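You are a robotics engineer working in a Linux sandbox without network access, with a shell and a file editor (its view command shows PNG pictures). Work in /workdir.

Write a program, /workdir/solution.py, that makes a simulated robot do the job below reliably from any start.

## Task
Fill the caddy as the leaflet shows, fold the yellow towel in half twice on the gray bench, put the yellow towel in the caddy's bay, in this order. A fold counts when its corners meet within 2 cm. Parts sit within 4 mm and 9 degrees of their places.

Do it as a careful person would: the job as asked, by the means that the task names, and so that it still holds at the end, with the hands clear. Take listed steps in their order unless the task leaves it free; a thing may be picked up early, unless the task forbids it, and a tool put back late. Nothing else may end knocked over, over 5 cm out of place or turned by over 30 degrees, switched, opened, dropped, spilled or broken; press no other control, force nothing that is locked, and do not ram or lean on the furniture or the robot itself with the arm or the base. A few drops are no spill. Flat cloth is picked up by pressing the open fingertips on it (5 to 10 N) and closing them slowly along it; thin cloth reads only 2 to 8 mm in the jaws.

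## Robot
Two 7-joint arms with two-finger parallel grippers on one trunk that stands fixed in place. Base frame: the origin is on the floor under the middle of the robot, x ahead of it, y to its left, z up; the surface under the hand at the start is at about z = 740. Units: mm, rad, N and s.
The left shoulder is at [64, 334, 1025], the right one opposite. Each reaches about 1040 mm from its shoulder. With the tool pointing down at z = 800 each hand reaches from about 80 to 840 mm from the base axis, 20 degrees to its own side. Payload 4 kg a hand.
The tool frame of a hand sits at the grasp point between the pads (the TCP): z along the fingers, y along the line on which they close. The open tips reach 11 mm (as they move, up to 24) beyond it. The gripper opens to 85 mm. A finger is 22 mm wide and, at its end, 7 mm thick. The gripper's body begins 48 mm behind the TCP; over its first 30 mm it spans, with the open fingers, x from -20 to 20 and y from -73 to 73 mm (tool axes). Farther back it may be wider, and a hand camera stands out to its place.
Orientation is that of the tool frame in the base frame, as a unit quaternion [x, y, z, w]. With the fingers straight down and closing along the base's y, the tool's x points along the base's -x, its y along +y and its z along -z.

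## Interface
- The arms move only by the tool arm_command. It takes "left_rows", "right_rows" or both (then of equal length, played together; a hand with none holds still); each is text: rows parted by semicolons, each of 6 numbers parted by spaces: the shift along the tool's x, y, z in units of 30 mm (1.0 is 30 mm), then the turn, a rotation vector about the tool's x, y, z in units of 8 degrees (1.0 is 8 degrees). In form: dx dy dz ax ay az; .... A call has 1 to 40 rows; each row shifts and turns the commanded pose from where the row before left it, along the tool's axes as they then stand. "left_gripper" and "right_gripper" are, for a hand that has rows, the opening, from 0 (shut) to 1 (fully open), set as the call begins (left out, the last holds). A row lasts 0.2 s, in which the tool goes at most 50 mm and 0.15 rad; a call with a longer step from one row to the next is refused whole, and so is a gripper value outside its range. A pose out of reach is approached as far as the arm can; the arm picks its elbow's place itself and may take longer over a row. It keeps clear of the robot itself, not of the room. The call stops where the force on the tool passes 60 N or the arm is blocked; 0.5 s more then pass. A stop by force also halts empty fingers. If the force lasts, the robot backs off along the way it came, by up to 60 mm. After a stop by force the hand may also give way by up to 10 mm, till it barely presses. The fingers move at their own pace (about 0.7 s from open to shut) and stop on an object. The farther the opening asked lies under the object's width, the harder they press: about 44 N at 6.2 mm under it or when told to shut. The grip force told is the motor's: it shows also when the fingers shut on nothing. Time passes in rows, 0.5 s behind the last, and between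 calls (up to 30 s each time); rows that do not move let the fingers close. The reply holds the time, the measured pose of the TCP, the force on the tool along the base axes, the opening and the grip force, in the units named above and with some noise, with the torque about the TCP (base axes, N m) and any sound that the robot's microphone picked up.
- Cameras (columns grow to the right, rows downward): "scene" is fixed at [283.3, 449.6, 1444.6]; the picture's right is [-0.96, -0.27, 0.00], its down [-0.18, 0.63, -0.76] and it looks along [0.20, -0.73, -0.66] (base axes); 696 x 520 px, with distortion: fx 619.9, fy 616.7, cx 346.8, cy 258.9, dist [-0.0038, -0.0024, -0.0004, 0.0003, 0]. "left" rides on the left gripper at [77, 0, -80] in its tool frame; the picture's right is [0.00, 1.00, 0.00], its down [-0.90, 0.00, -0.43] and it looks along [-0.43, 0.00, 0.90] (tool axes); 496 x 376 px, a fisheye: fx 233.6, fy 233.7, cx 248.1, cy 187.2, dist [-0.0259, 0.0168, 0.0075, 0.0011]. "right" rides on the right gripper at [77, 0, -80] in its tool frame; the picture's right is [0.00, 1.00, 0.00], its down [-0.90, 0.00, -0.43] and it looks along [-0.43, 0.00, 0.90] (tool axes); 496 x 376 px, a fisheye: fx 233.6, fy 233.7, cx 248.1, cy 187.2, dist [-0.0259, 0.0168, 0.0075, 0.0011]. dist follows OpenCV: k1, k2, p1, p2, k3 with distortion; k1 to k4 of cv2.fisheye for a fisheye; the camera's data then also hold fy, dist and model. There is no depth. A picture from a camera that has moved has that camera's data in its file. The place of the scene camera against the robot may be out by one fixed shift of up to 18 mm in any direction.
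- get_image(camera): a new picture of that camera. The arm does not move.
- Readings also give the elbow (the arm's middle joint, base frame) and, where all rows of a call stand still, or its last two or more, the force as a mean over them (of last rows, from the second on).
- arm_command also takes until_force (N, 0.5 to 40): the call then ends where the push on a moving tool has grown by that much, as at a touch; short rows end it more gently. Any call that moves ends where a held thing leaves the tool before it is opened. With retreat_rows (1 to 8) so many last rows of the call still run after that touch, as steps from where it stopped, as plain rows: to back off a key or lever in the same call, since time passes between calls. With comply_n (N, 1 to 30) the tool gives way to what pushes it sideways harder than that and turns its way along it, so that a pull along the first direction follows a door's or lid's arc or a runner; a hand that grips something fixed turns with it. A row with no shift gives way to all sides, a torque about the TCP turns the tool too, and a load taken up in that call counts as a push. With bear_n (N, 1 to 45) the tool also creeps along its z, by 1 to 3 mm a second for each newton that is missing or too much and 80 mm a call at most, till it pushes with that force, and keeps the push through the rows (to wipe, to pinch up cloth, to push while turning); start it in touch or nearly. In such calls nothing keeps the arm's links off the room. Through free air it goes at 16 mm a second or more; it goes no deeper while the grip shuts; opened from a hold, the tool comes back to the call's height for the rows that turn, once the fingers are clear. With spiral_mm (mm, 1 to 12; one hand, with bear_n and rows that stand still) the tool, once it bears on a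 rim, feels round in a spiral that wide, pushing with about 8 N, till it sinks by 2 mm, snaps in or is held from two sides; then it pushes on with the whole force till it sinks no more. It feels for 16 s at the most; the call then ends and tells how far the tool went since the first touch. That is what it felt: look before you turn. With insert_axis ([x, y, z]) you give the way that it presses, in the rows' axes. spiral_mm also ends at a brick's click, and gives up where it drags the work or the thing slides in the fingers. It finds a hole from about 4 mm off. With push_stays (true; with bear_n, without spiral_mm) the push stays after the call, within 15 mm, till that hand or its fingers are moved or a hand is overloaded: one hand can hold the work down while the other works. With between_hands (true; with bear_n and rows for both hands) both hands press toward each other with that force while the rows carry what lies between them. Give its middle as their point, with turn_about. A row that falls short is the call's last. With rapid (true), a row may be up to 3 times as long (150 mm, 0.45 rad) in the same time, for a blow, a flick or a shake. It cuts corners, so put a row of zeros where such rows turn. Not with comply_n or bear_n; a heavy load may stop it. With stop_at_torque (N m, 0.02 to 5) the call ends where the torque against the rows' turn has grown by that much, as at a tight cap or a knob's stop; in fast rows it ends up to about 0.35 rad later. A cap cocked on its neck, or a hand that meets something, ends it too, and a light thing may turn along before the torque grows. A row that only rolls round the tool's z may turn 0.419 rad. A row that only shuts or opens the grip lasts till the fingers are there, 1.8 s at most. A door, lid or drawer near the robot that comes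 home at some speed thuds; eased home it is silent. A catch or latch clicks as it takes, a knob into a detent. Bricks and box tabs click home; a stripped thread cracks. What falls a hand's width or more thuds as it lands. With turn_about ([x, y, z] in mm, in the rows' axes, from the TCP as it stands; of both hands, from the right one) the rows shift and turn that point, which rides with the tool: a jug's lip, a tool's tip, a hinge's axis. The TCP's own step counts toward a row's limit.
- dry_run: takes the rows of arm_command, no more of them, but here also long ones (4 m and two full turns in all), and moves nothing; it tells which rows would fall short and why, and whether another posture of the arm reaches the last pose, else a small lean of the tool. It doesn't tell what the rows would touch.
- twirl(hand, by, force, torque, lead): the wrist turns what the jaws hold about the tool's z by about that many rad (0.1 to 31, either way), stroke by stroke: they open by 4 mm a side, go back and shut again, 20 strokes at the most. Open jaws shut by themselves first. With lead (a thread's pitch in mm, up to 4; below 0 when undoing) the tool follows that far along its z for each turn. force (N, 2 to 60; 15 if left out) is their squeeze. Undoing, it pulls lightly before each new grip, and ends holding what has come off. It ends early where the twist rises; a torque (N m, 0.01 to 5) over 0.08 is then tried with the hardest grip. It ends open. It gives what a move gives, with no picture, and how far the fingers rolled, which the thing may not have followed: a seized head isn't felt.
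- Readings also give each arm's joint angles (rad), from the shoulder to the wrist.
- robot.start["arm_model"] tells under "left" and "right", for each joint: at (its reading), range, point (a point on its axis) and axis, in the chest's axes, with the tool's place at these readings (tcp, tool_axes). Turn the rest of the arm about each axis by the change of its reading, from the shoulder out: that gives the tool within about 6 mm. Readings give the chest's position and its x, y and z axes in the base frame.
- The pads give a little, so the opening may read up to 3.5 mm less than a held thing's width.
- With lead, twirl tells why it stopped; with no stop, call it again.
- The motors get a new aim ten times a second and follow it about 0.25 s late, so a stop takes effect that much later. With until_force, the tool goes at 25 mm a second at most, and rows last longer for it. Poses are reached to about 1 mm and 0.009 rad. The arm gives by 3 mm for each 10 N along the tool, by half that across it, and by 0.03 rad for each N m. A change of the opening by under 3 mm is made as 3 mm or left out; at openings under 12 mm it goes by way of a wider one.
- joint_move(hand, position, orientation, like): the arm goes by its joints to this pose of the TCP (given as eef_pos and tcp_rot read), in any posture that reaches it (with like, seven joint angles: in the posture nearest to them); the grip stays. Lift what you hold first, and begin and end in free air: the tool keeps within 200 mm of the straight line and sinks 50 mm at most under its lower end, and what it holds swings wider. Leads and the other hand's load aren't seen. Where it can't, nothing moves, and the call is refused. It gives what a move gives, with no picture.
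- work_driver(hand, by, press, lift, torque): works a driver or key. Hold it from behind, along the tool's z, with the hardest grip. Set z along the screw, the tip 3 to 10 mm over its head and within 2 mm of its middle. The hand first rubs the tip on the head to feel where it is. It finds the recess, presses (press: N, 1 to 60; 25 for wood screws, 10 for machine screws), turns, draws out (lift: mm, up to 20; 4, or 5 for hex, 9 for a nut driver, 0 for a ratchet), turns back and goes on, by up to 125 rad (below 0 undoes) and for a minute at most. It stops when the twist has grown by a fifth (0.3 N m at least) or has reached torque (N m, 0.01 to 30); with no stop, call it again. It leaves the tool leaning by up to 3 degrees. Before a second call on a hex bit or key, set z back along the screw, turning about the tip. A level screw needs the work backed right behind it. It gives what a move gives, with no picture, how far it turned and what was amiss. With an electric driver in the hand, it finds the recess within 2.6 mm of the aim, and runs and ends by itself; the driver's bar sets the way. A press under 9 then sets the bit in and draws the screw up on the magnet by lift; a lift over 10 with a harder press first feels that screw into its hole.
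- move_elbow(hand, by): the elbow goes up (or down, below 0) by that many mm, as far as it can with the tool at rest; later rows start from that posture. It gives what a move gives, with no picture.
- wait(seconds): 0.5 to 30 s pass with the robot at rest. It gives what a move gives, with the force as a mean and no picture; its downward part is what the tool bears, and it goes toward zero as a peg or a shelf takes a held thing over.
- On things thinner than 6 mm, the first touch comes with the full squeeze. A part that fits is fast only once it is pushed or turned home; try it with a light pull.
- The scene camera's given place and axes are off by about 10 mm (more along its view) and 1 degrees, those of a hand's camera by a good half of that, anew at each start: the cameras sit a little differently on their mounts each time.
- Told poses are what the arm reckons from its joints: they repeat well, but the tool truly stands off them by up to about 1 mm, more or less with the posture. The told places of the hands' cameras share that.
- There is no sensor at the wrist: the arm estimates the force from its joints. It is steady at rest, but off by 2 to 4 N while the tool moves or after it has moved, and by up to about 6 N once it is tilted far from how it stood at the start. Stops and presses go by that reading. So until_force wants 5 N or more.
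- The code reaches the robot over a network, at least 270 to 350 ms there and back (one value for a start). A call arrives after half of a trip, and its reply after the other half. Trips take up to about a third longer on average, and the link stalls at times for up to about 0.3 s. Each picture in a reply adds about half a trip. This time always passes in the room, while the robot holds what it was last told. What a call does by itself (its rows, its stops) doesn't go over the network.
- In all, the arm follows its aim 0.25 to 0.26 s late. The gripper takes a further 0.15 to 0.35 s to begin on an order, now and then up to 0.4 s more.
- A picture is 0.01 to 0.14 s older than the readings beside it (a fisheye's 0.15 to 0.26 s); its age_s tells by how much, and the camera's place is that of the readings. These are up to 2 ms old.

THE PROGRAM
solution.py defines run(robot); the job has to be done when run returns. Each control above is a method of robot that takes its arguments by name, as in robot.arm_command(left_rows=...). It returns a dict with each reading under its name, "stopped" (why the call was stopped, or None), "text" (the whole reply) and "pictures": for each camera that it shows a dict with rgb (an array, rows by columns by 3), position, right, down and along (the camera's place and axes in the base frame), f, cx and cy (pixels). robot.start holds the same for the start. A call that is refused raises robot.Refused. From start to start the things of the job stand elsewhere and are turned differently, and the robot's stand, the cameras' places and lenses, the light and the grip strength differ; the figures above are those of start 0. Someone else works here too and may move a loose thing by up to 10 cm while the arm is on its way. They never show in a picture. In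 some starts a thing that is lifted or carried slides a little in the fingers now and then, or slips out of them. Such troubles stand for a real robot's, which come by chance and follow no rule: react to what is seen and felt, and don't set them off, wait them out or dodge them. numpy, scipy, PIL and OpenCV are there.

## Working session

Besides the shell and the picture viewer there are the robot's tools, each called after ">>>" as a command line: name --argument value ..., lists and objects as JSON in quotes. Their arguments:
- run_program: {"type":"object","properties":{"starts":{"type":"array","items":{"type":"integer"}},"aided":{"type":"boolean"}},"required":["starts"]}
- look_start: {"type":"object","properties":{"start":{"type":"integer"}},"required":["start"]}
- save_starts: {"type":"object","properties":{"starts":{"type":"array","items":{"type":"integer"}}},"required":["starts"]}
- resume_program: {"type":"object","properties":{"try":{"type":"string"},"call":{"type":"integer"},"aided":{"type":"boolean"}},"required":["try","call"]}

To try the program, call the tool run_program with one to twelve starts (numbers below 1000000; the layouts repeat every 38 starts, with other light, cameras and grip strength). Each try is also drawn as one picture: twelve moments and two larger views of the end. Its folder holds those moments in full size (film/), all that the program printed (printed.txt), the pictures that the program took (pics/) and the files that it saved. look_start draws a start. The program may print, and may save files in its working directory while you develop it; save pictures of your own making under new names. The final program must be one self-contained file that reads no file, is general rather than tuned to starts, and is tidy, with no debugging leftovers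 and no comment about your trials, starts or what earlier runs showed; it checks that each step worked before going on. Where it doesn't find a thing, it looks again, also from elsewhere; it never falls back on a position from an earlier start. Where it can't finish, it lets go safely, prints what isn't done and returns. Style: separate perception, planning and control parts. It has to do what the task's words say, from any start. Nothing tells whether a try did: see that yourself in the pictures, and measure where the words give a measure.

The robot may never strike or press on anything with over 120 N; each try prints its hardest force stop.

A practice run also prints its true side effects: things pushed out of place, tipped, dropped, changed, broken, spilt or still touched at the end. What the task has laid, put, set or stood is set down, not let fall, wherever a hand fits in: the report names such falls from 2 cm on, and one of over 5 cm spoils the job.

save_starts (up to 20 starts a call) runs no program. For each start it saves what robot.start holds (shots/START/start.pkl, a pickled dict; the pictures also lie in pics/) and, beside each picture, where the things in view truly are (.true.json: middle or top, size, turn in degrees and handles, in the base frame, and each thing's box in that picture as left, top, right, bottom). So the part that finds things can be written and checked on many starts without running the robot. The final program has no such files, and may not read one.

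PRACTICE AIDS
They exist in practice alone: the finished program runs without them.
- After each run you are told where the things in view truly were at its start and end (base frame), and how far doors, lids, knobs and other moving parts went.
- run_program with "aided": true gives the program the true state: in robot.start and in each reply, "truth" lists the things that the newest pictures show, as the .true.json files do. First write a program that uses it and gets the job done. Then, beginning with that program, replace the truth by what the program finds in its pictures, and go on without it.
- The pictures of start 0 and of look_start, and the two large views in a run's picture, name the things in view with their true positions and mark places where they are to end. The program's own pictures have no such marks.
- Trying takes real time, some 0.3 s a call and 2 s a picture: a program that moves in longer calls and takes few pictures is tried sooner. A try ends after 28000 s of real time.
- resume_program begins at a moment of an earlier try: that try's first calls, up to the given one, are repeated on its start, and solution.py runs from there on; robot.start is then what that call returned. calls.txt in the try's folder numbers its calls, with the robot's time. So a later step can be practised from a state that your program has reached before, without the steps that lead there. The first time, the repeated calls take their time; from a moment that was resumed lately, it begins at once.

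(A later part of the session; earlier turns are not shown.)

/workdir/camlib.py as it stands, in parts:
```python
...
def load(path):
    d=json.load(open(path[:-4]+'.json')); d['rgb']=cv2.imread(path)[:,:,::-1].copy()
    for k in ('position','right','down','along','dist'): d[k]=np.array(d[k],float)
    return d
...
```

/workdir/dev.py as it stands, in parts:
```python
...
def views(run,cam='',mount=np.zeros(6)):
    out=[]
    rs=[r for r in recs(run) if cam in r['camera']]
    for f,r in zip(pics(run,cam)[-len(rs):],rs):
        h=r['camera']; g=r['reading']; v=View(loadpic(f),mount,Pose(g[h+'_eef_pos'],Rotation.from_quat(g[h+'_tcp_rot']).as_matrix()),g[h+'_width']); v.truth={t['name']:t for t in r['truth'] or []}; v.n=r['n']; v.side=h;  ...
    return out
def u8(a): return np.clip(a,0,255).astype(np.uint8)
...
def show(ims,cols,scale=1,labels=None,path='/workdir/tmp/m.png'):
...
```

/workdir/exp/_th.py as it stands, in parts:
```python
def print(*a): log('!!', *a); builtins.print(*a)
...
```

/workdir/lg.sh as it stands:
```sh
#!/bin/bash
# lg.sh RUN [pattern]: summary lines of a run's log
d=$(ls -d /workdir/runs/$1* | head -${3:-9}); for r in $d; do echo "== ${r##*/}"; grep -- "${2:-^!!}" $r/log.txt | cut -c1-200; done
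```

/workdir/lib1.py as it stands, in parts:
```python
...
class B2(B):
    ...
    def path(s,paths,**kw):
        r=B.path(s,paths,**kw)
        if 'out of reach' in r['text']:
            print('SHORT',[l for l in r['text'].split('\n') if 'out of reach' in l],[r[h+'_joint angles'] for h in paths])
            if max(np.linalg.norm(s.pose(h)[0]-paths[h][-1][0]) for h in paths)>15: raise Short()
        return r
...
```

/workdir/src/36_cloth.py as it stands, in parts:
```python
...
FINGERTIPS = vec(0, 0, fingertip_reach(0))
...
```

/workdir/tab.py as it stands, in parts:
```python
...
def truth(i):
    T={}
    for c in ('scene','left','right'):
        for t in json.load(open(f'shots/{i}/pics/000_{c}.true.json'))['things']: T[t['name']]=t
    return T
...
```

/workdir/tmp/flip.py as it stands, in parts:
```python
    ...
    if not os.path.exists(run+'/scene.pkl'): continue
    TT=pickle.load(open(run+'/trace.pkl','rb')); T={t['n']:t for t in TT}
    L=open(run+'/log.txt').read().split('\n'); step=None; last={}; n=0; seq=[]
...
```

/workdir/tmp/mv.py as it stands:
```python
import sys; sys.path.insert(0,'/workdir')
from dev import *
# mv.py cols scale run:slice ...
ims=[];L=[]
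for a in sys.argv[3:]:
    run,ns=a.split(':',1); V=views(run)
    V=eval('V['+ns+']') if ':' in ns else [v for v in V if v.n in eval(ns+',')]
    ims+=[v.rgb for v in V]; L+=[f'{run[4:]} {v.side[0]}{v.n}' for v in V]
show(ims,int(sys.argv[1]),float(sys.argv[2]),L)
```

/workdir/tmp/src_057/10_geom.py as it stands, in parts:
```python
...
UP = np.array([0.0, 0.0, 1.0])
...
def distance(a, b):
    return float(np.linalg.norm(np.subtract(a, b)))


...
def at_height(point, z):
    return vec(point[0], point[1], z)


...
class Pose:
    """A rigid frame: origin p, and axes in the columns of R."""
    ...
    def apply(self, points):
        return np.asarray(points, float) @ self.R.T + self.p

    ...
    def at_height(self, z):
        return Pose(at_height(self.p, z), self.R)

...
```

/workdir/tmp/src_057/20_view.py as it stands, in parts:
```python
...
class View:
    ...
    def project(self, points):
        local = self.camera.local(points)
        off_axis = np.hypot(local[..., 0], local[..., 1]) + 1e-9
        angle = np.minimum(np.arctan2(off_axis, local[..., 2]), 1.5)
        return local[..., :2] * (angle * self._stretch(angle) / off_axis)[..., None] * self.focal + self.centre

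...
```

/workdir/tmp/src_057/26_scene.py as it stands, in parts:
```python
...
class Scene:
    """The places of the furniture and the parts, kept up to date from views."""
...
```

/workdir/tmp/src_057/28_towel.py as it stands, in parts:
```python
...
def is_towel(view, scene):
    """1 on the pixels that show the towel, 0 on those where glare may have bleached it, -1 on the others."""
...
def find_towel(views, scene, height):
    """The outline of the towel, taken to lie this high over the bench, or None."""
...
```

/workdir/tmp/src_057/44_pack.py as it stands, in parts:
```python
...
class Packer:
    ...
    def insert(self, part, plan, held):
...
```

```bash
cd /workdir; ./lg.sh 058 | cut -c1-200
```

```text
== 058_start42
!!   look#20 area 0.25 cut 0 flaws [189,167] C [[97,79,1],[57,149,22],[191,88,1],[190,-17,1]]
!! STEP open_out #20 t45.8
!!   pinch r w2.9 at[71,54] corner 28
!!   tip [20,0,-271] true [18,4,-269]
!!   caught l w1.3 L273 corner2 [2,0,-8] z [1407,1247,1125,1183]
!!   tip [-16,-24,-355] true [-16,-17,-356]
!!   caught r w1.3 L355 corner0 [-23,1,11] z [1064,1148,1396,1181]
!!   look#54 area 0.39 cut 49 flaws [99,51] C [[280,24,1],[84,188,10],[290,394,44],[131,210,2]]
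!!   pinch r w2.1 at[103,190] corner 28
!!     taut#68 d305 w1.3/2.1 top [[0,144,30],[1,-165,27]] low [[-13,-126,-4],[15,-163,-247]]
!!     shaken#69 d305 w1.3/2.1 top [[0,144,31],[1,-165,27]] low [[-13,-126,-3],[41,-164,-243]]
!!   look#75 area 0.52 cut 0 flaws [256,19] C [[62,3,19],[342,4,1],[334,298,38],[280,45,3]]
!! STEP lay_anew #75 t180.3
!!   pinch l w2.1 at[61,39] corner 30 r w2.3 at[325,41] corner 23
!!     taut#84 d272 w2.3/2.3 top [[-27,143,-10],[-3,-149,-18]] low [[-20,109,-187],[32,-130,-267]]
!!     shaken#85 d272 w2.3/2.3 top [[-27,145,-10],[-3,-149,-17]] low [[24,121,-189],[72,-132,-258]]
!!   look#91 area 0.72 cut 0 flaws [37,22] C [[269,289,14],[287,6,3],[33,27,1],[131,281,20]]
!! STEP lay_anew #91 t230.7
!!   pinch l w2.3 at[49,65] corner 31 r w2.3 at[307,40] corner 22
!!     taut#102 d277 w2.3/2.3 top [[-23,141,-9],[-14,-118,1]] low [[30,117,-221],[49,-45,-175]]
!!     shaken#103 d277 w2.3/2.3 top [[-22,141,-10],[-14,-119,0]] low [[76,112,-209],[106,-77,-161]]
!!   look#109 area 0.66 cut 0 flaws [92,87] C [[137,94,5],[282,52,18],[277,297,5],[93,254,1]]
!! STEP open_out #109 t286.8
!!   pinch r w3.6 at[121,67] corner 18
!!   tip [12,40,-307] true [10,48,-305]
!!   caught l w1.6 L309 corner2 [0,0,-18] z [1379,1143,1091,1257]
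!!   tip [4,-64,-349] true [2,-62,-351]
!!   caught r w1.3 L351 corner0 [7,0,0] z [1042,1155,1398,1203]
!!   tip [-4,92,-337] true [-2,95,-337]
!!   caught l w1.6 L343 corner2 [1,0,-6] z [1390,1183,1060,1180]
!!   look#158 area 0.47 cut 49 flaws [216,76] C [[300,-5,4],[113,175,29],[290,394,42],[109,213,1]]
!!   pinch r w2.1 at[117,232] corner 25
!!     taut#166 d267 w1.6/2.1 top [[-1,124,28],[-3,-157,-7]] low [[-33,75,-228],[38,-149,-282]]
!!     shaken#167 d267 w1.6/2.1 top [[-2,124,28],[-3,-158,-7]] low [[2,97,-231],[66,-146,-277]]
!!   look#173 area 0.87 cut 0 flaws [17,24] C [[17,-7,1],[78,272,27],[344,267,4],[305,6,14]]
!! STEP lay_anew #173 t437.4
!!   pinch l w2.1 at[105,258] corner 35 r w2.9 at[54,3] corner 24
!!     taut#184 d268 w2.1/2.9 top [[-20,145,-28],[-5,-151,-16]] low [[-1,170,-252],[20,-104,-247]]
!!     shaken#185 d269 w2.1/2.9 top [[-14,146,-30],[-4,-151,-16]] low [[17,170,-251],[52,-101,-241]]
!!   panel#191 f0 m2.68 [457,154] -7 L [263.9 275.4] W [269.9 304.4] stray [24,11,12,6] blunt [5,8,17,3] C [[127,-139,2],[75,151,13],[-144,143,7],[-105,-128,1]] [219,232,274,295]
!! STEP lay_anew #191 t484.8
!!   pinch l w2.3 at[87,314] corner 20 r w2.3 at[84,56] corner 20
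!!     taut#202 d265 w2.3/2.3 top [[-1,144,-18],[6,-137,-11]] low [[-8,102,-267],[15,-183,-230]]
!!     shaken#203 d266 w2.3/2.3 top [[-1,144,-18],[4,-139,-13]] low [[27,104,-266],[19,-184,-230]]
!!   panel#209 f0 m2.72 [469,116] 13 L [283.9 258.9] W [267.4 311.5] stray [6,12,24,7] blunt [2,2,16,6] C [[-145,-141,1],[-121,154,10],[132,140,3],[78,-133,2]] [224,253,278,296]
!! FAILED 
== 058_start45
!!   look#20 area 0.25 cut 0 flaws [189,166] C [[216,111,3],[167,173,24],[331,69,1],[309,4,8]]
!! STEP open_out #20 t44.4
!!   pinch r w3.2 at[184,149] corner 3
!!   tip [-56,40,-373] true [-54,26,-376]
!!   caught l w1.6 L377 corner3 [1,0,9] z [1146,1394,1145,1022]
!!   tip [35,-67,-340] true [36,-68,-343]
!!   caught r w1.6 L346 corner1 [1,0,7] z [1181,1055,1148,1396]
!!   look#57 area 0.49 cut 37 flaws [181,35] C [[103,201,1],[304,0,11],[97,192,1],[292,396,28]]
!!   pinch r w5.1 at[117,198] corner 7
!!     taut#66 d279 w1.6/4.9 top [[0,135,14],[-2,-158,1]] low [[-1,-147,-2],[1,-151,-260]]
!!   look#72 area 0.47 cut 0 flaws [277,43] C [[318,14,18],[52,27,14],[337,4,8],[348,298,8]]
!! STEP lay_anew #72 t167.4
!!   pinch l w1.9 at[81,72] corner 36 r w4.3 at[330,44] corner 19
!!     taut#81 d261 w1.9/3.5 top [[-11,-118,-14],[-13,-140,-13]] low [[-35,120,-33],[26,-99,-242]]
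!!   look#87 area 0.37 cut 0 flaws [224,68] C [[282,29,14],[273,300,18],[281,5,4],[71,77,8]]
!! STEP open_out #87 t213.7
!!   pinch r w3.5 at[105,88] corner 15
!!   tip [27,-24,-346] true [36,-33,-345]
!!   caught l w1.6 L351 corner1 [4,0,6] z [1190,1046,1189,1402]
!!   tip [12,-48,-346] true [11,-46,-352]
!!   caught r w1.1 L347 corner3 [8,0,2] z [1172,1391,1149,1043]
!!   tip [31,80,-331] true [32,83,-336]
!!   caught l w1.1 L338 corner1 [3,0,2] z [1174,1063,1156,1388]
!!   look#135 area 0.51 cut 63 flaws [262,32] C [[94,213,11],[290,396,34],[84,183,2],[307,1,21]]
!!   pinch r w2.4 at[103,185] corner 11
!!     taut#145 d305 w1.1/2.4 top [[-1,149,23],[-26,-132,26]] low [[14,-145,-259],[-1,-163,-2]]
!!   look#151 area 0.46 cut 0 flaws [279,36] C [[355,35,1],[316,308,26],[308,17,21],[55,40,22]]
!! STEP lay_anew #151 t361.7
!!   pinch l w1.6 at[64,73] corner 21 r w3.2 at[334,69] corner 36
!!     taut#163 d296 w1.6/3.2 top [[-14,145,-16],[-1,-159,-26]] low [[-14,-120,-32],[37,-138,-216]]
!!   look#169 area 0.28 cut 0 flaws [64,129] C [[274,5,4],[94,30,1],[264,40,9],[287,296,14]]
!! STEP open_out #169 t421.3
!!   pinch r w3.2 at[126,35] corner 15
!!   tip [-20,68,-340] true [-21,51,-342]
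!!   caught l w1.6 L343 corner3 [-6,0,18] z [1182,1403,1144,1062]
!!   tip [4,-72,-352] true [3,-81,-356]
!!   caught r w1.1 L355 corner1 [-12,0,-20] z [1160,1059,1156,1401]
!!   tip [-4,48,-355] true [-1,49,-358]
!!   caught l w1.6 L356 corner3 [-4,0,6] z [1182,1410,1142,1045]
!!   look#217 area 0.48 cut 49 flaws [265,30] C [[86,191,1],[306,14,26],[93,224,5],[290,391,31]]
!!   pinch r w2.4 at[111,225] corner 15
!!     taut#226 d287 w1.1/2.4 top [[0,133,16],[0,-150,13]] low [[24,138,-265],[11,-142,-282]]
!!   look#232 area 0.68 cut 0 flaws [152,76] C [[37,304,1],[25,12,1],[336,4,10],[326,291,23]]
!! FAILED 
== 058_start46
!!   look#20 area 0.23 cut 0 flaws [201,161] C [[258,26,1],[224,109,17],[349,14,28],[352,-59,1]]
!! STEP open_out #20 t45.8
!!   pinch r w2.8 at[247,92] corner 33
!!   tip [8,52,-373] true [10,52,-371]
!!   caught l w1.3 L374 corner3 [-1,0,2] z [1157,1389,1142,1025]
!!   tip [28,-48,-349] true [20,-55,-356]
!!   caught r w0.8 L351 corner1 [8,0,-18] z [1153,1042,1168,1397]
!!   look#54 area 0.53 cut 93 flaws [39,24] C [[77,169,7],[308,-10,7],[109,203,3],[289,391,34]]
!!   pinch r w2.0 at[98,173] corner 15
!!     taut#62 d304 w0.8/2.0 top [[0,143,20],[-1,-164,9]] low [[72,100,-236],[12,-154,-266]]
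!!     shaken#63 d304 w0.8/2.0 top [[1,143,20],[-1,-164,10]] low [[118,82,-219],[58,-156,-259]]
!!   panel#69 f0 m4.26 [585,81] 2 L [256.3 315. ] W [293.7 262.7] stray [15,15,15,4] blunt [2,10,20,4] C [[132,-147,3],[-161,-128,1],[-65,138,1],[154,146,7]] [219,283,293,294]
!! STEP lay_anew #69 t164.5
!!   pinch l w2.0 at[49,54] corner 24 r w2.4 at[317,43] corner 33
!!     taut#80 d277 w2.0/2.4 top [[-16,149,-21],[-7,-142,-30]] low [[11,127,-267],[-18,-157,-251]]
!!     shaken#81 d277 w2.0/2.4 top [[-15,149,-21],[-7,-142,-29]] low [[72,117,-261],[48,-162,-246]]
!!   panel#87 f0 m0.54 [577,80] 2 L [270.  264.5] W [295.7 291.7] stray [5,2,2,2] blunt [1,3,0,2] C [[87,-140,3],[103,150,7],[-135,146,1],[-134,-146,10]] [220,238,291,292]
!! STEP fold_sheet #87 t221.6
!!   pinch l w2.4 at[203,282] corner 66 r w2.4 at[211,15] corner 48
!!     pinched#94 w2.4/2.4 [[47,-140,3],[64,150,4],[-141,147,1],[-138,-149,9]]
!!     hang#95 w2.4/2.4 [[0,-148,39],[14,143,38],[-15,148,41],[-33,-147,47]]
!!   panel#102 f1 m0.40 [593,57] 28 L [294.8 296.2] W [155.9 154.9] stray [3,2,2,2] blunt [3,2,2,1] C [[-148,76,1],[147,77,1],[148,79,3],[-148,77,11]] [3,10]
!! STEP fold_strip #102 t259.7
!!   pinch l w4.3 at[175,170] corner 136 r w3.2 at[229,66] corner 193
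!!     pinched#115 w4.3/3.2 [[-133,80,1],[134,86,1],[134,87,3],[-134,81,12]]
!!     hang#116 w4.1/3.2 [[-7,82,31],[-6,85,30],[6,85,32],[-26,94,64]]
!!   panel#124 f2 m0.94 [539,49] -2 L [151.4 151.7] W [151.6 160.7] stray [10,10,4,3] blunt [2,13,4,3] C [[-81,70,6],[-80,70,3],[-68,75,1],[-63,81,16]] [24]
!! STEP stow #124 t319.1
!!   pinch r w8.0 at[129,118] corner 98
!!     held#133 w8.0/25 20 [[-86,58,-7],[-88,60,-9],[-77,67,-10],[-73,66,4]]
!!     unpleated#141 22 [[-110,68,-67],[-110,69,-69],[-110,71,-71],[-92,75,-59]]
!!   panel#145 f2 m1.38 [722,-313] -3 L [159.5 157.6] W [149.  145.2] stray [5,5,4,7] blunt [8,6,6,6] C [[73,74,11],[74,74,9],[76,73,7],[79,55,19]] [22]
!! DONE 22 [[125,95,11],[126,95,9],[128,94,7],[132,77,19]]
!!   panel#147 f2 m1.06 [722,-313] -3 L [156.6 155.2] W [146.3 142.6] stray [6,4,4,7] blunt [8,6,6,5] C [[73,74,11],[74,74,9],[76,73,7],[79,55,19]] [22]
!!   bay L [146.3 142.6] W [155.2 156.6] [7,6,4,4] [5,8,6,6]
!!   pinch r w10.4 at[330,-226] corner 92
!!     held#156 w10.4/24 15 [[-62,73,-6],[-62,75,-7],[-62,77,-9],[-50,78,0]]
!!     unpleated#163 18 [[-91,76,-69],[-91,76,-70],[-91,78,-72],[-77,80,-61]]
!! AGAIN 18 [[132,100,10],[132,100,9],[134,100,7],[136,86,18]]
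!!   panel#165 f2 m1.11 [726,-306] -6 L [157.  156.3] W [146.7 142.8] stray [5,3,3,5] blunt [6,4,4,3] C [[73,75,10],[73,75,9],[75,75,7],[77,61,18]] [18]
!!   bay L [146.7 142.8] W [156.3 157. ] [5,5,3,3] [3,6,4,4]
!!   pinch r w8.8 at[334,-220] corner 92
!!     held#174 w8.8/22 11 [[-56,76,-6],[-56,78,-7],[-55,79,-9],[-48,79,-1]]
!!     unpleated#181 13 [[-86,74,-69],[-85,76,-70],[-86,77,-71],[-77,76,-62]]
!! AGAIN 13 [[134,100,9],[136,99,8],[137,100,7],[137,91,16]]
!!   panel#183 f2 m1.96 [727,-297] -7 L [156.2 164.6] W [132.4 125.8] stray [3,6,8,8] blunt [5,2,6,12] C [[73,67,9],[75,67,8],[76,68,7],[76,59,16]] [13]
!!   bay L [132.4 125.8] W [164.6 156.2] [8,3,6,8] [12,5,2,6]
== 058_start59
!!   look#20 area 0.20 cut 0 flaws [184,221] C [[217,44,1],[201,127,26],[326,36,1],[277,-47,1]]
!! STEP open_out #20 t45.5
!!   pinch r w2.9 at[218,111] corner 36
!!   tip [-8,68,-316] true [-7,61,-316]
!!   caught l w0.8 L320 corner3 [-9,-1,11] z [1250,1395,1150,1089]
!!   tip [-60,44,-376] true [-62,44,-380]
!!   caught r w1.2 L385 corner1 [6,0,5] z [1132,1015,1162,1405]
!!   look#54 area 0.51 cut 127 flaws [210,49] C [[107,146,6],[300,-9,10],[103,210,1],[291,382,25]]
!!   pinch r w2.3 at[111,217] corner 25
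!!     taut#64 d276 w0.4/2.3 top [[1,126,9],[-1,-154,18]] low [[-9,107,-292],[21,-175,-282]]
!!   panel#72 f0 m4.34 [572,200] 2 L [315.7 312.8] W [291.2 293.5] stray [7,2,6,5] blunt [3,2,3,8] C [[-157,146,5],[-156,-150,1],[151,-142,1],[153,141,13]] [283,296,307,310]
!! STEP lay_anew #72 t170.8
!!   pinch l w2.3 at[54,259] corner 23 r w2.3 at[62,-5] corner 24
!!     taut#83 d269 w2.3/2.3 top [[-5,147,-16],[-1,-151,-17]] low [[20,137,-264],[11,-149,-265]]
!!   panel#91 f0 m0.34 [572,221] 1 L [282.  280.8] W [294.3 295. ] stray [3,3,3,2] blunt [0,1,2,0] C [[114,143,13],[109,-149,4],[-139,-148,11],[-139,147,9]] [248,253,292,295]
!! STEP fold_sheet #91 t218.4
!!   pinch l w2.3 at[191,286] corner 81 r w2.3 at[198,17] corner 78
!!     pinched#100 w2.3/2.3 [[80,144,13],[77,-148,4],[-136,-149,11],[-138,145,9]]
!!     hang#101 w2.3/2.3 [[-2,144,37],[8,-148,36],[-9,-148,43],[-4,145,47]]
!!   panel#107 f1 m0.45 [592,194] 28 L [296.5 294.9] W [156.6 156.2] stray [3,2,1,2] blunt [3,3,1,1] C [[147,76,3],[-149,76,1],[-149,74,12],[145,74,11]] [9,11]
!! STEP fold_strip #107 t260.9
!!   pinch l w2.3 at[174,171] corner 130 r w3.2 at[229,66] corner 190
!!   smoothed#123 [42.4, 42.0] 285
!!   pinch l w4.0 at[174,170] corner 99 r w3.6 at[229,66] corner 172
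!!     pinched#130 w4.0/3.6 [[101,86,3],[-112,82,1],[-95,89,9],[98,83,11]]
!!     hang#131 w4.0/3.6 [[1,85,45],[2,66,20],[-27,92,55],[21,79,49]]
!!   panel#139 f2 m2.97 [557,183] -2 L [173.7 146.6] W [155.9 157.1] stray [20,19,4,1] blunt [1,24,1,1] C [[-59,74,7],[-91,55,2],[-64,79,20],[-51,74,9]] [44]
!! STEP open_out #139 t340.3
!!   pinch r w2.9 at[110,58] corner 110
!!   tip [-12,4,-307] true [-18,15,-305]
!!   caught l w1.6 L308 corner0 [1,0,-15] z [1090,1271,1345,1127]
!!   tip [20,-8,-355] true [9,-12,-361]
!!   caught r w1.2 L356 corner2 [13,0,-9] z [1404,1170,1030,1164]
!!   tip [20,28,-331] true [20,33,-330]
!!   caught l w1.2 L332 corner0 [-1,0,2] z [1066,1198,1385,1195]
!!   look#185 area 0.43 cut 110 flaws [124,65] C [[291,391,34],[116,199,9],[310,-10,15],[157,187,1]]
!!   pinch r w2.3 at[136,202] corner 14
!!     taut#193 d292 w1.2/2.3 top [[2,139,19],[-2,-161,3]] low [[29,112,-265],[-20,-160,-281]]
!!   panel#201 f0 m4.08 [573,226] -2 L [313.4 313.6] W [291.5 294.5] stray [4,3,4,4] blunt [3,2,1,6] C [[159,149,9],[145,-143,15],[-158,-149,8],[-154,146,7]] [293,294,303,312]
!! STEP lay_anew #201 t484.6
!!   pinch l w2.3 at[66,296] corner 19 r w2.0 at[54,27] corner 20
!!     taut#212 d274 w2.3/1.6 top [[-11,147,-11],[-3,-149,-14]] low [[5,172,-249],[19,-120,-258]]
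!!   panel#220 f0 m0.78 [580,242] -5 L [259.6 282.6] W [294.4 295.8] stray [7,4,3,5] blunt [0,2,5,3] C [[-137,148,1],[-133,-147,1],[124,-147,13],[96,141,7]] [234,257,289,295]
!! FAILED 
```

```bash
cd /workdir; cat > tmp/tri.py <<'EOF'
import sys; sys.path.insert(0,'/workdir')
from dev import *
I=lambda a: str(np.round(a).astype(int).tolist()).replace(', ',',')
P=lambda t,h: Pose(t[h][0],Rotation.from_quat(t[h][1]).as_matrix())
for run in sorted(glob.glob('runs/05[78]*')):
    TT=pickle.load(open(run+'/trace.pkl','rb'))
    for k,t in enumerate(TT):
        l,r=P(t,'left').apply(FINGERTIPS),P(t,'right').apply(FINGERTIPS)
        if abs(l[2]-1120)<8 and abs(r[2]-1120)<8 and t['left'][2]<5 and t['right'][2]<5:
            s=''
            for u in TT[k:k+2]:
                l,r=P(u,'left').apply(FINGERTIPS),P(u,'right').apply(FINGERTIPS); m=(l+r)/2; C=u['C']-m; o=np.argsort(np.abs(C[:,1]))[:2]; o.sort()
                s+=f' d{distance(l,r):.0f} '+I(C[o])
            print(run[5:],t['n'],s)
EOF
python3 tmp/tri.py; python3 tmp/mv.py 5 0.75 058_start42:54,158,173,191,209 058_start45:57,135,217,232 058_start46:54,69,124,145,165,183 058_start59:54,185,107,139,220
```

```text
057_start41 63  d279 [[30,37,-152],[14,9,-205]] d357 [[-130,34,-11],[-214,7,-11]]
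057_start41 203  d288 [[-1,16,-151],[5,-6,-174]] d369 [[-149,2,-10],[-183,-26,-12]]
057_start48 63  d310 [[13,30,-186],[22,4,-124]] d371 [[-207,39,-11],[-132,13,-11]]
057_start51 66  d279 [[7,-9,-156],[13,7,-157]] d360 [[-168,-4,-11],[-173,17,-11]]
057_start51 172  d264 [[-7,-12,-188],[-20,12,-146]] d345 [[-188,3,-2],[-123,6,-8]]
057_start59 52  d279 [[-7,-38,-184],[-14,30,-158]] d359 [[-198,-21,-9],[-146,39,-9]]
057_start59 206  d282 [[-37,-26,-156],[-3,43,-177]] d364 [[-141,-37,3],[-189,31,-3]]
058_start42 49  d315 [[-27,-9,-183],[-8,21,-169]] d385 [[-207,-12,-3],[-160,10,-11]]
058_start42 153  d303 [[-42,-18,-157],[25,12,-152]] d384 [[-178,-26,16],[-181,13,-11]]
058_start45 52  d307 [[7,-2,-183],[9,-19,-190]] d388 [[-188,0,-12],[-194,-8,-12]]
058_start45 130  d297 [[-28,18,-168],[-5,-15,-200]] d385 [[-196,13,-1],[-206,-17,-10]]
058_start45 212  d317 [[29,-5,-169],[-45,19,-173]] d387 [[-203,-10,-11],[-196,23,-7]]
058_start46 49  d312 [[-6,-34,-171],[-26,7,-169]] d385 [[-213,-31,-5],[-181,3,-9]]
058_start59 49  d344 [[-3,-46,-156],[7,20,-189]] d384 [[-183,-53,-6],[-187,11,-11]]
058_start59 180  d293 [[-8,-9,-160],[4,-33,-169]] d382 [[-176,-1,-2],[-135,-12,-11]]
```

View /workdir/tmp/m.png

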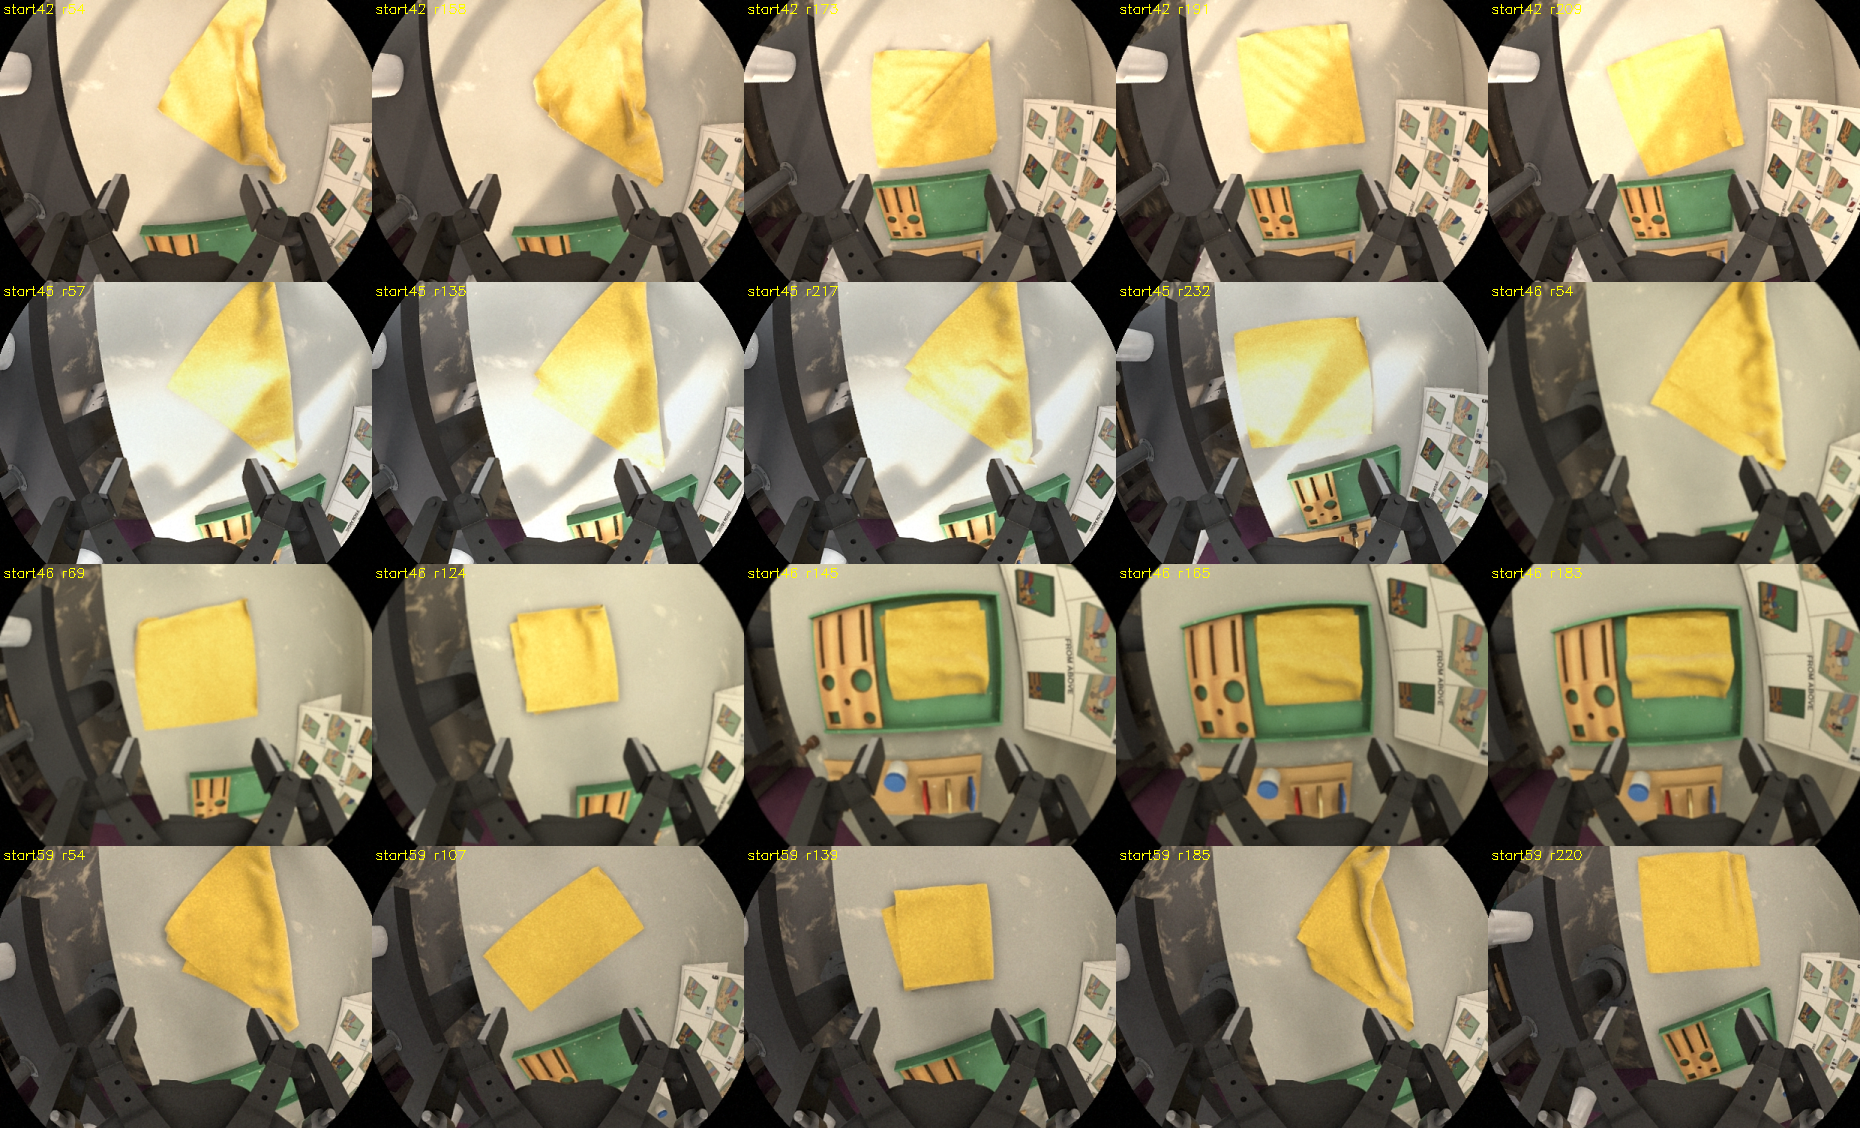

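```bash
cd /workdir; cat > tmp/ol.py <<'EOF'
import sys; sys.path.insert(0,'/workdir')
from dev import *
import dev
def scene_of(run):
    d=pickle.load(open(f'/workdir/runs/{run}/scene.pkl','rb')); return Scene(d['bench'],*[Pose(*f) for f in d['frames']]),d['mount']
def draw(run,n,th=3,zoom=3):
    sc,m=scene_of(run); v=[v for v in views(run,'right',m) if v.n==n][0]; o=find_towel([v],sc,th)
    C=np.array(v.truth['yellow towel']['own_corners'],float); px=v.project(at_height(o.middle,740)); x0,y0=int(np.clip(px[0]-120,0,256)),int(np.clip(px[1]-110,0,156))
    im=cv2.resize(u8(v.rgb)[y0:y0+220,x0:x0+240],None,fx=zoom,fy=zoom,interpolation=cv2.INTER_CUBIC); raw=im.copy()
    f=lambda p:np.int32((v.project(p)-(x0,y0)+0.5)*zoom)
    cv2.polylines(im,[f(o.border+th*UP)],True,(255,0,0),1)
    for c in f(C): cv2.circle(im,tuple(c.tolist()),3,(0,0,255),-1)
    t=is_towel(v,sc)[y0:y0+220,x0:x0+240]; t=cv2.resize(np.uint8(127*(t+1)),None,fx=zoom,fy=zoom,interpolation=cv2.INTER_NEAREST)
    g=v.rgb[y0:y0+220,x0:x0+240]; d=cv2.resize(u8((g[...,1]-g[...,2])*6+40),None,fx=zoom,fy=zoom)
    return [im,cv2.merge([t]*3),cv2.merge([d]*3)]
if __name__=='__main__':
    ims=[]
    for a in sys.argv[1:]:
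        r,n=a.split(':'); ims+=draw(r,int(n),zoom=2)
    show(ims,3,1.0,['']*len(ims))
EOF
python3 tmp/ol.py 058_start42:191 058_start42:209 058_start45:232
```

```text
(no output)
```

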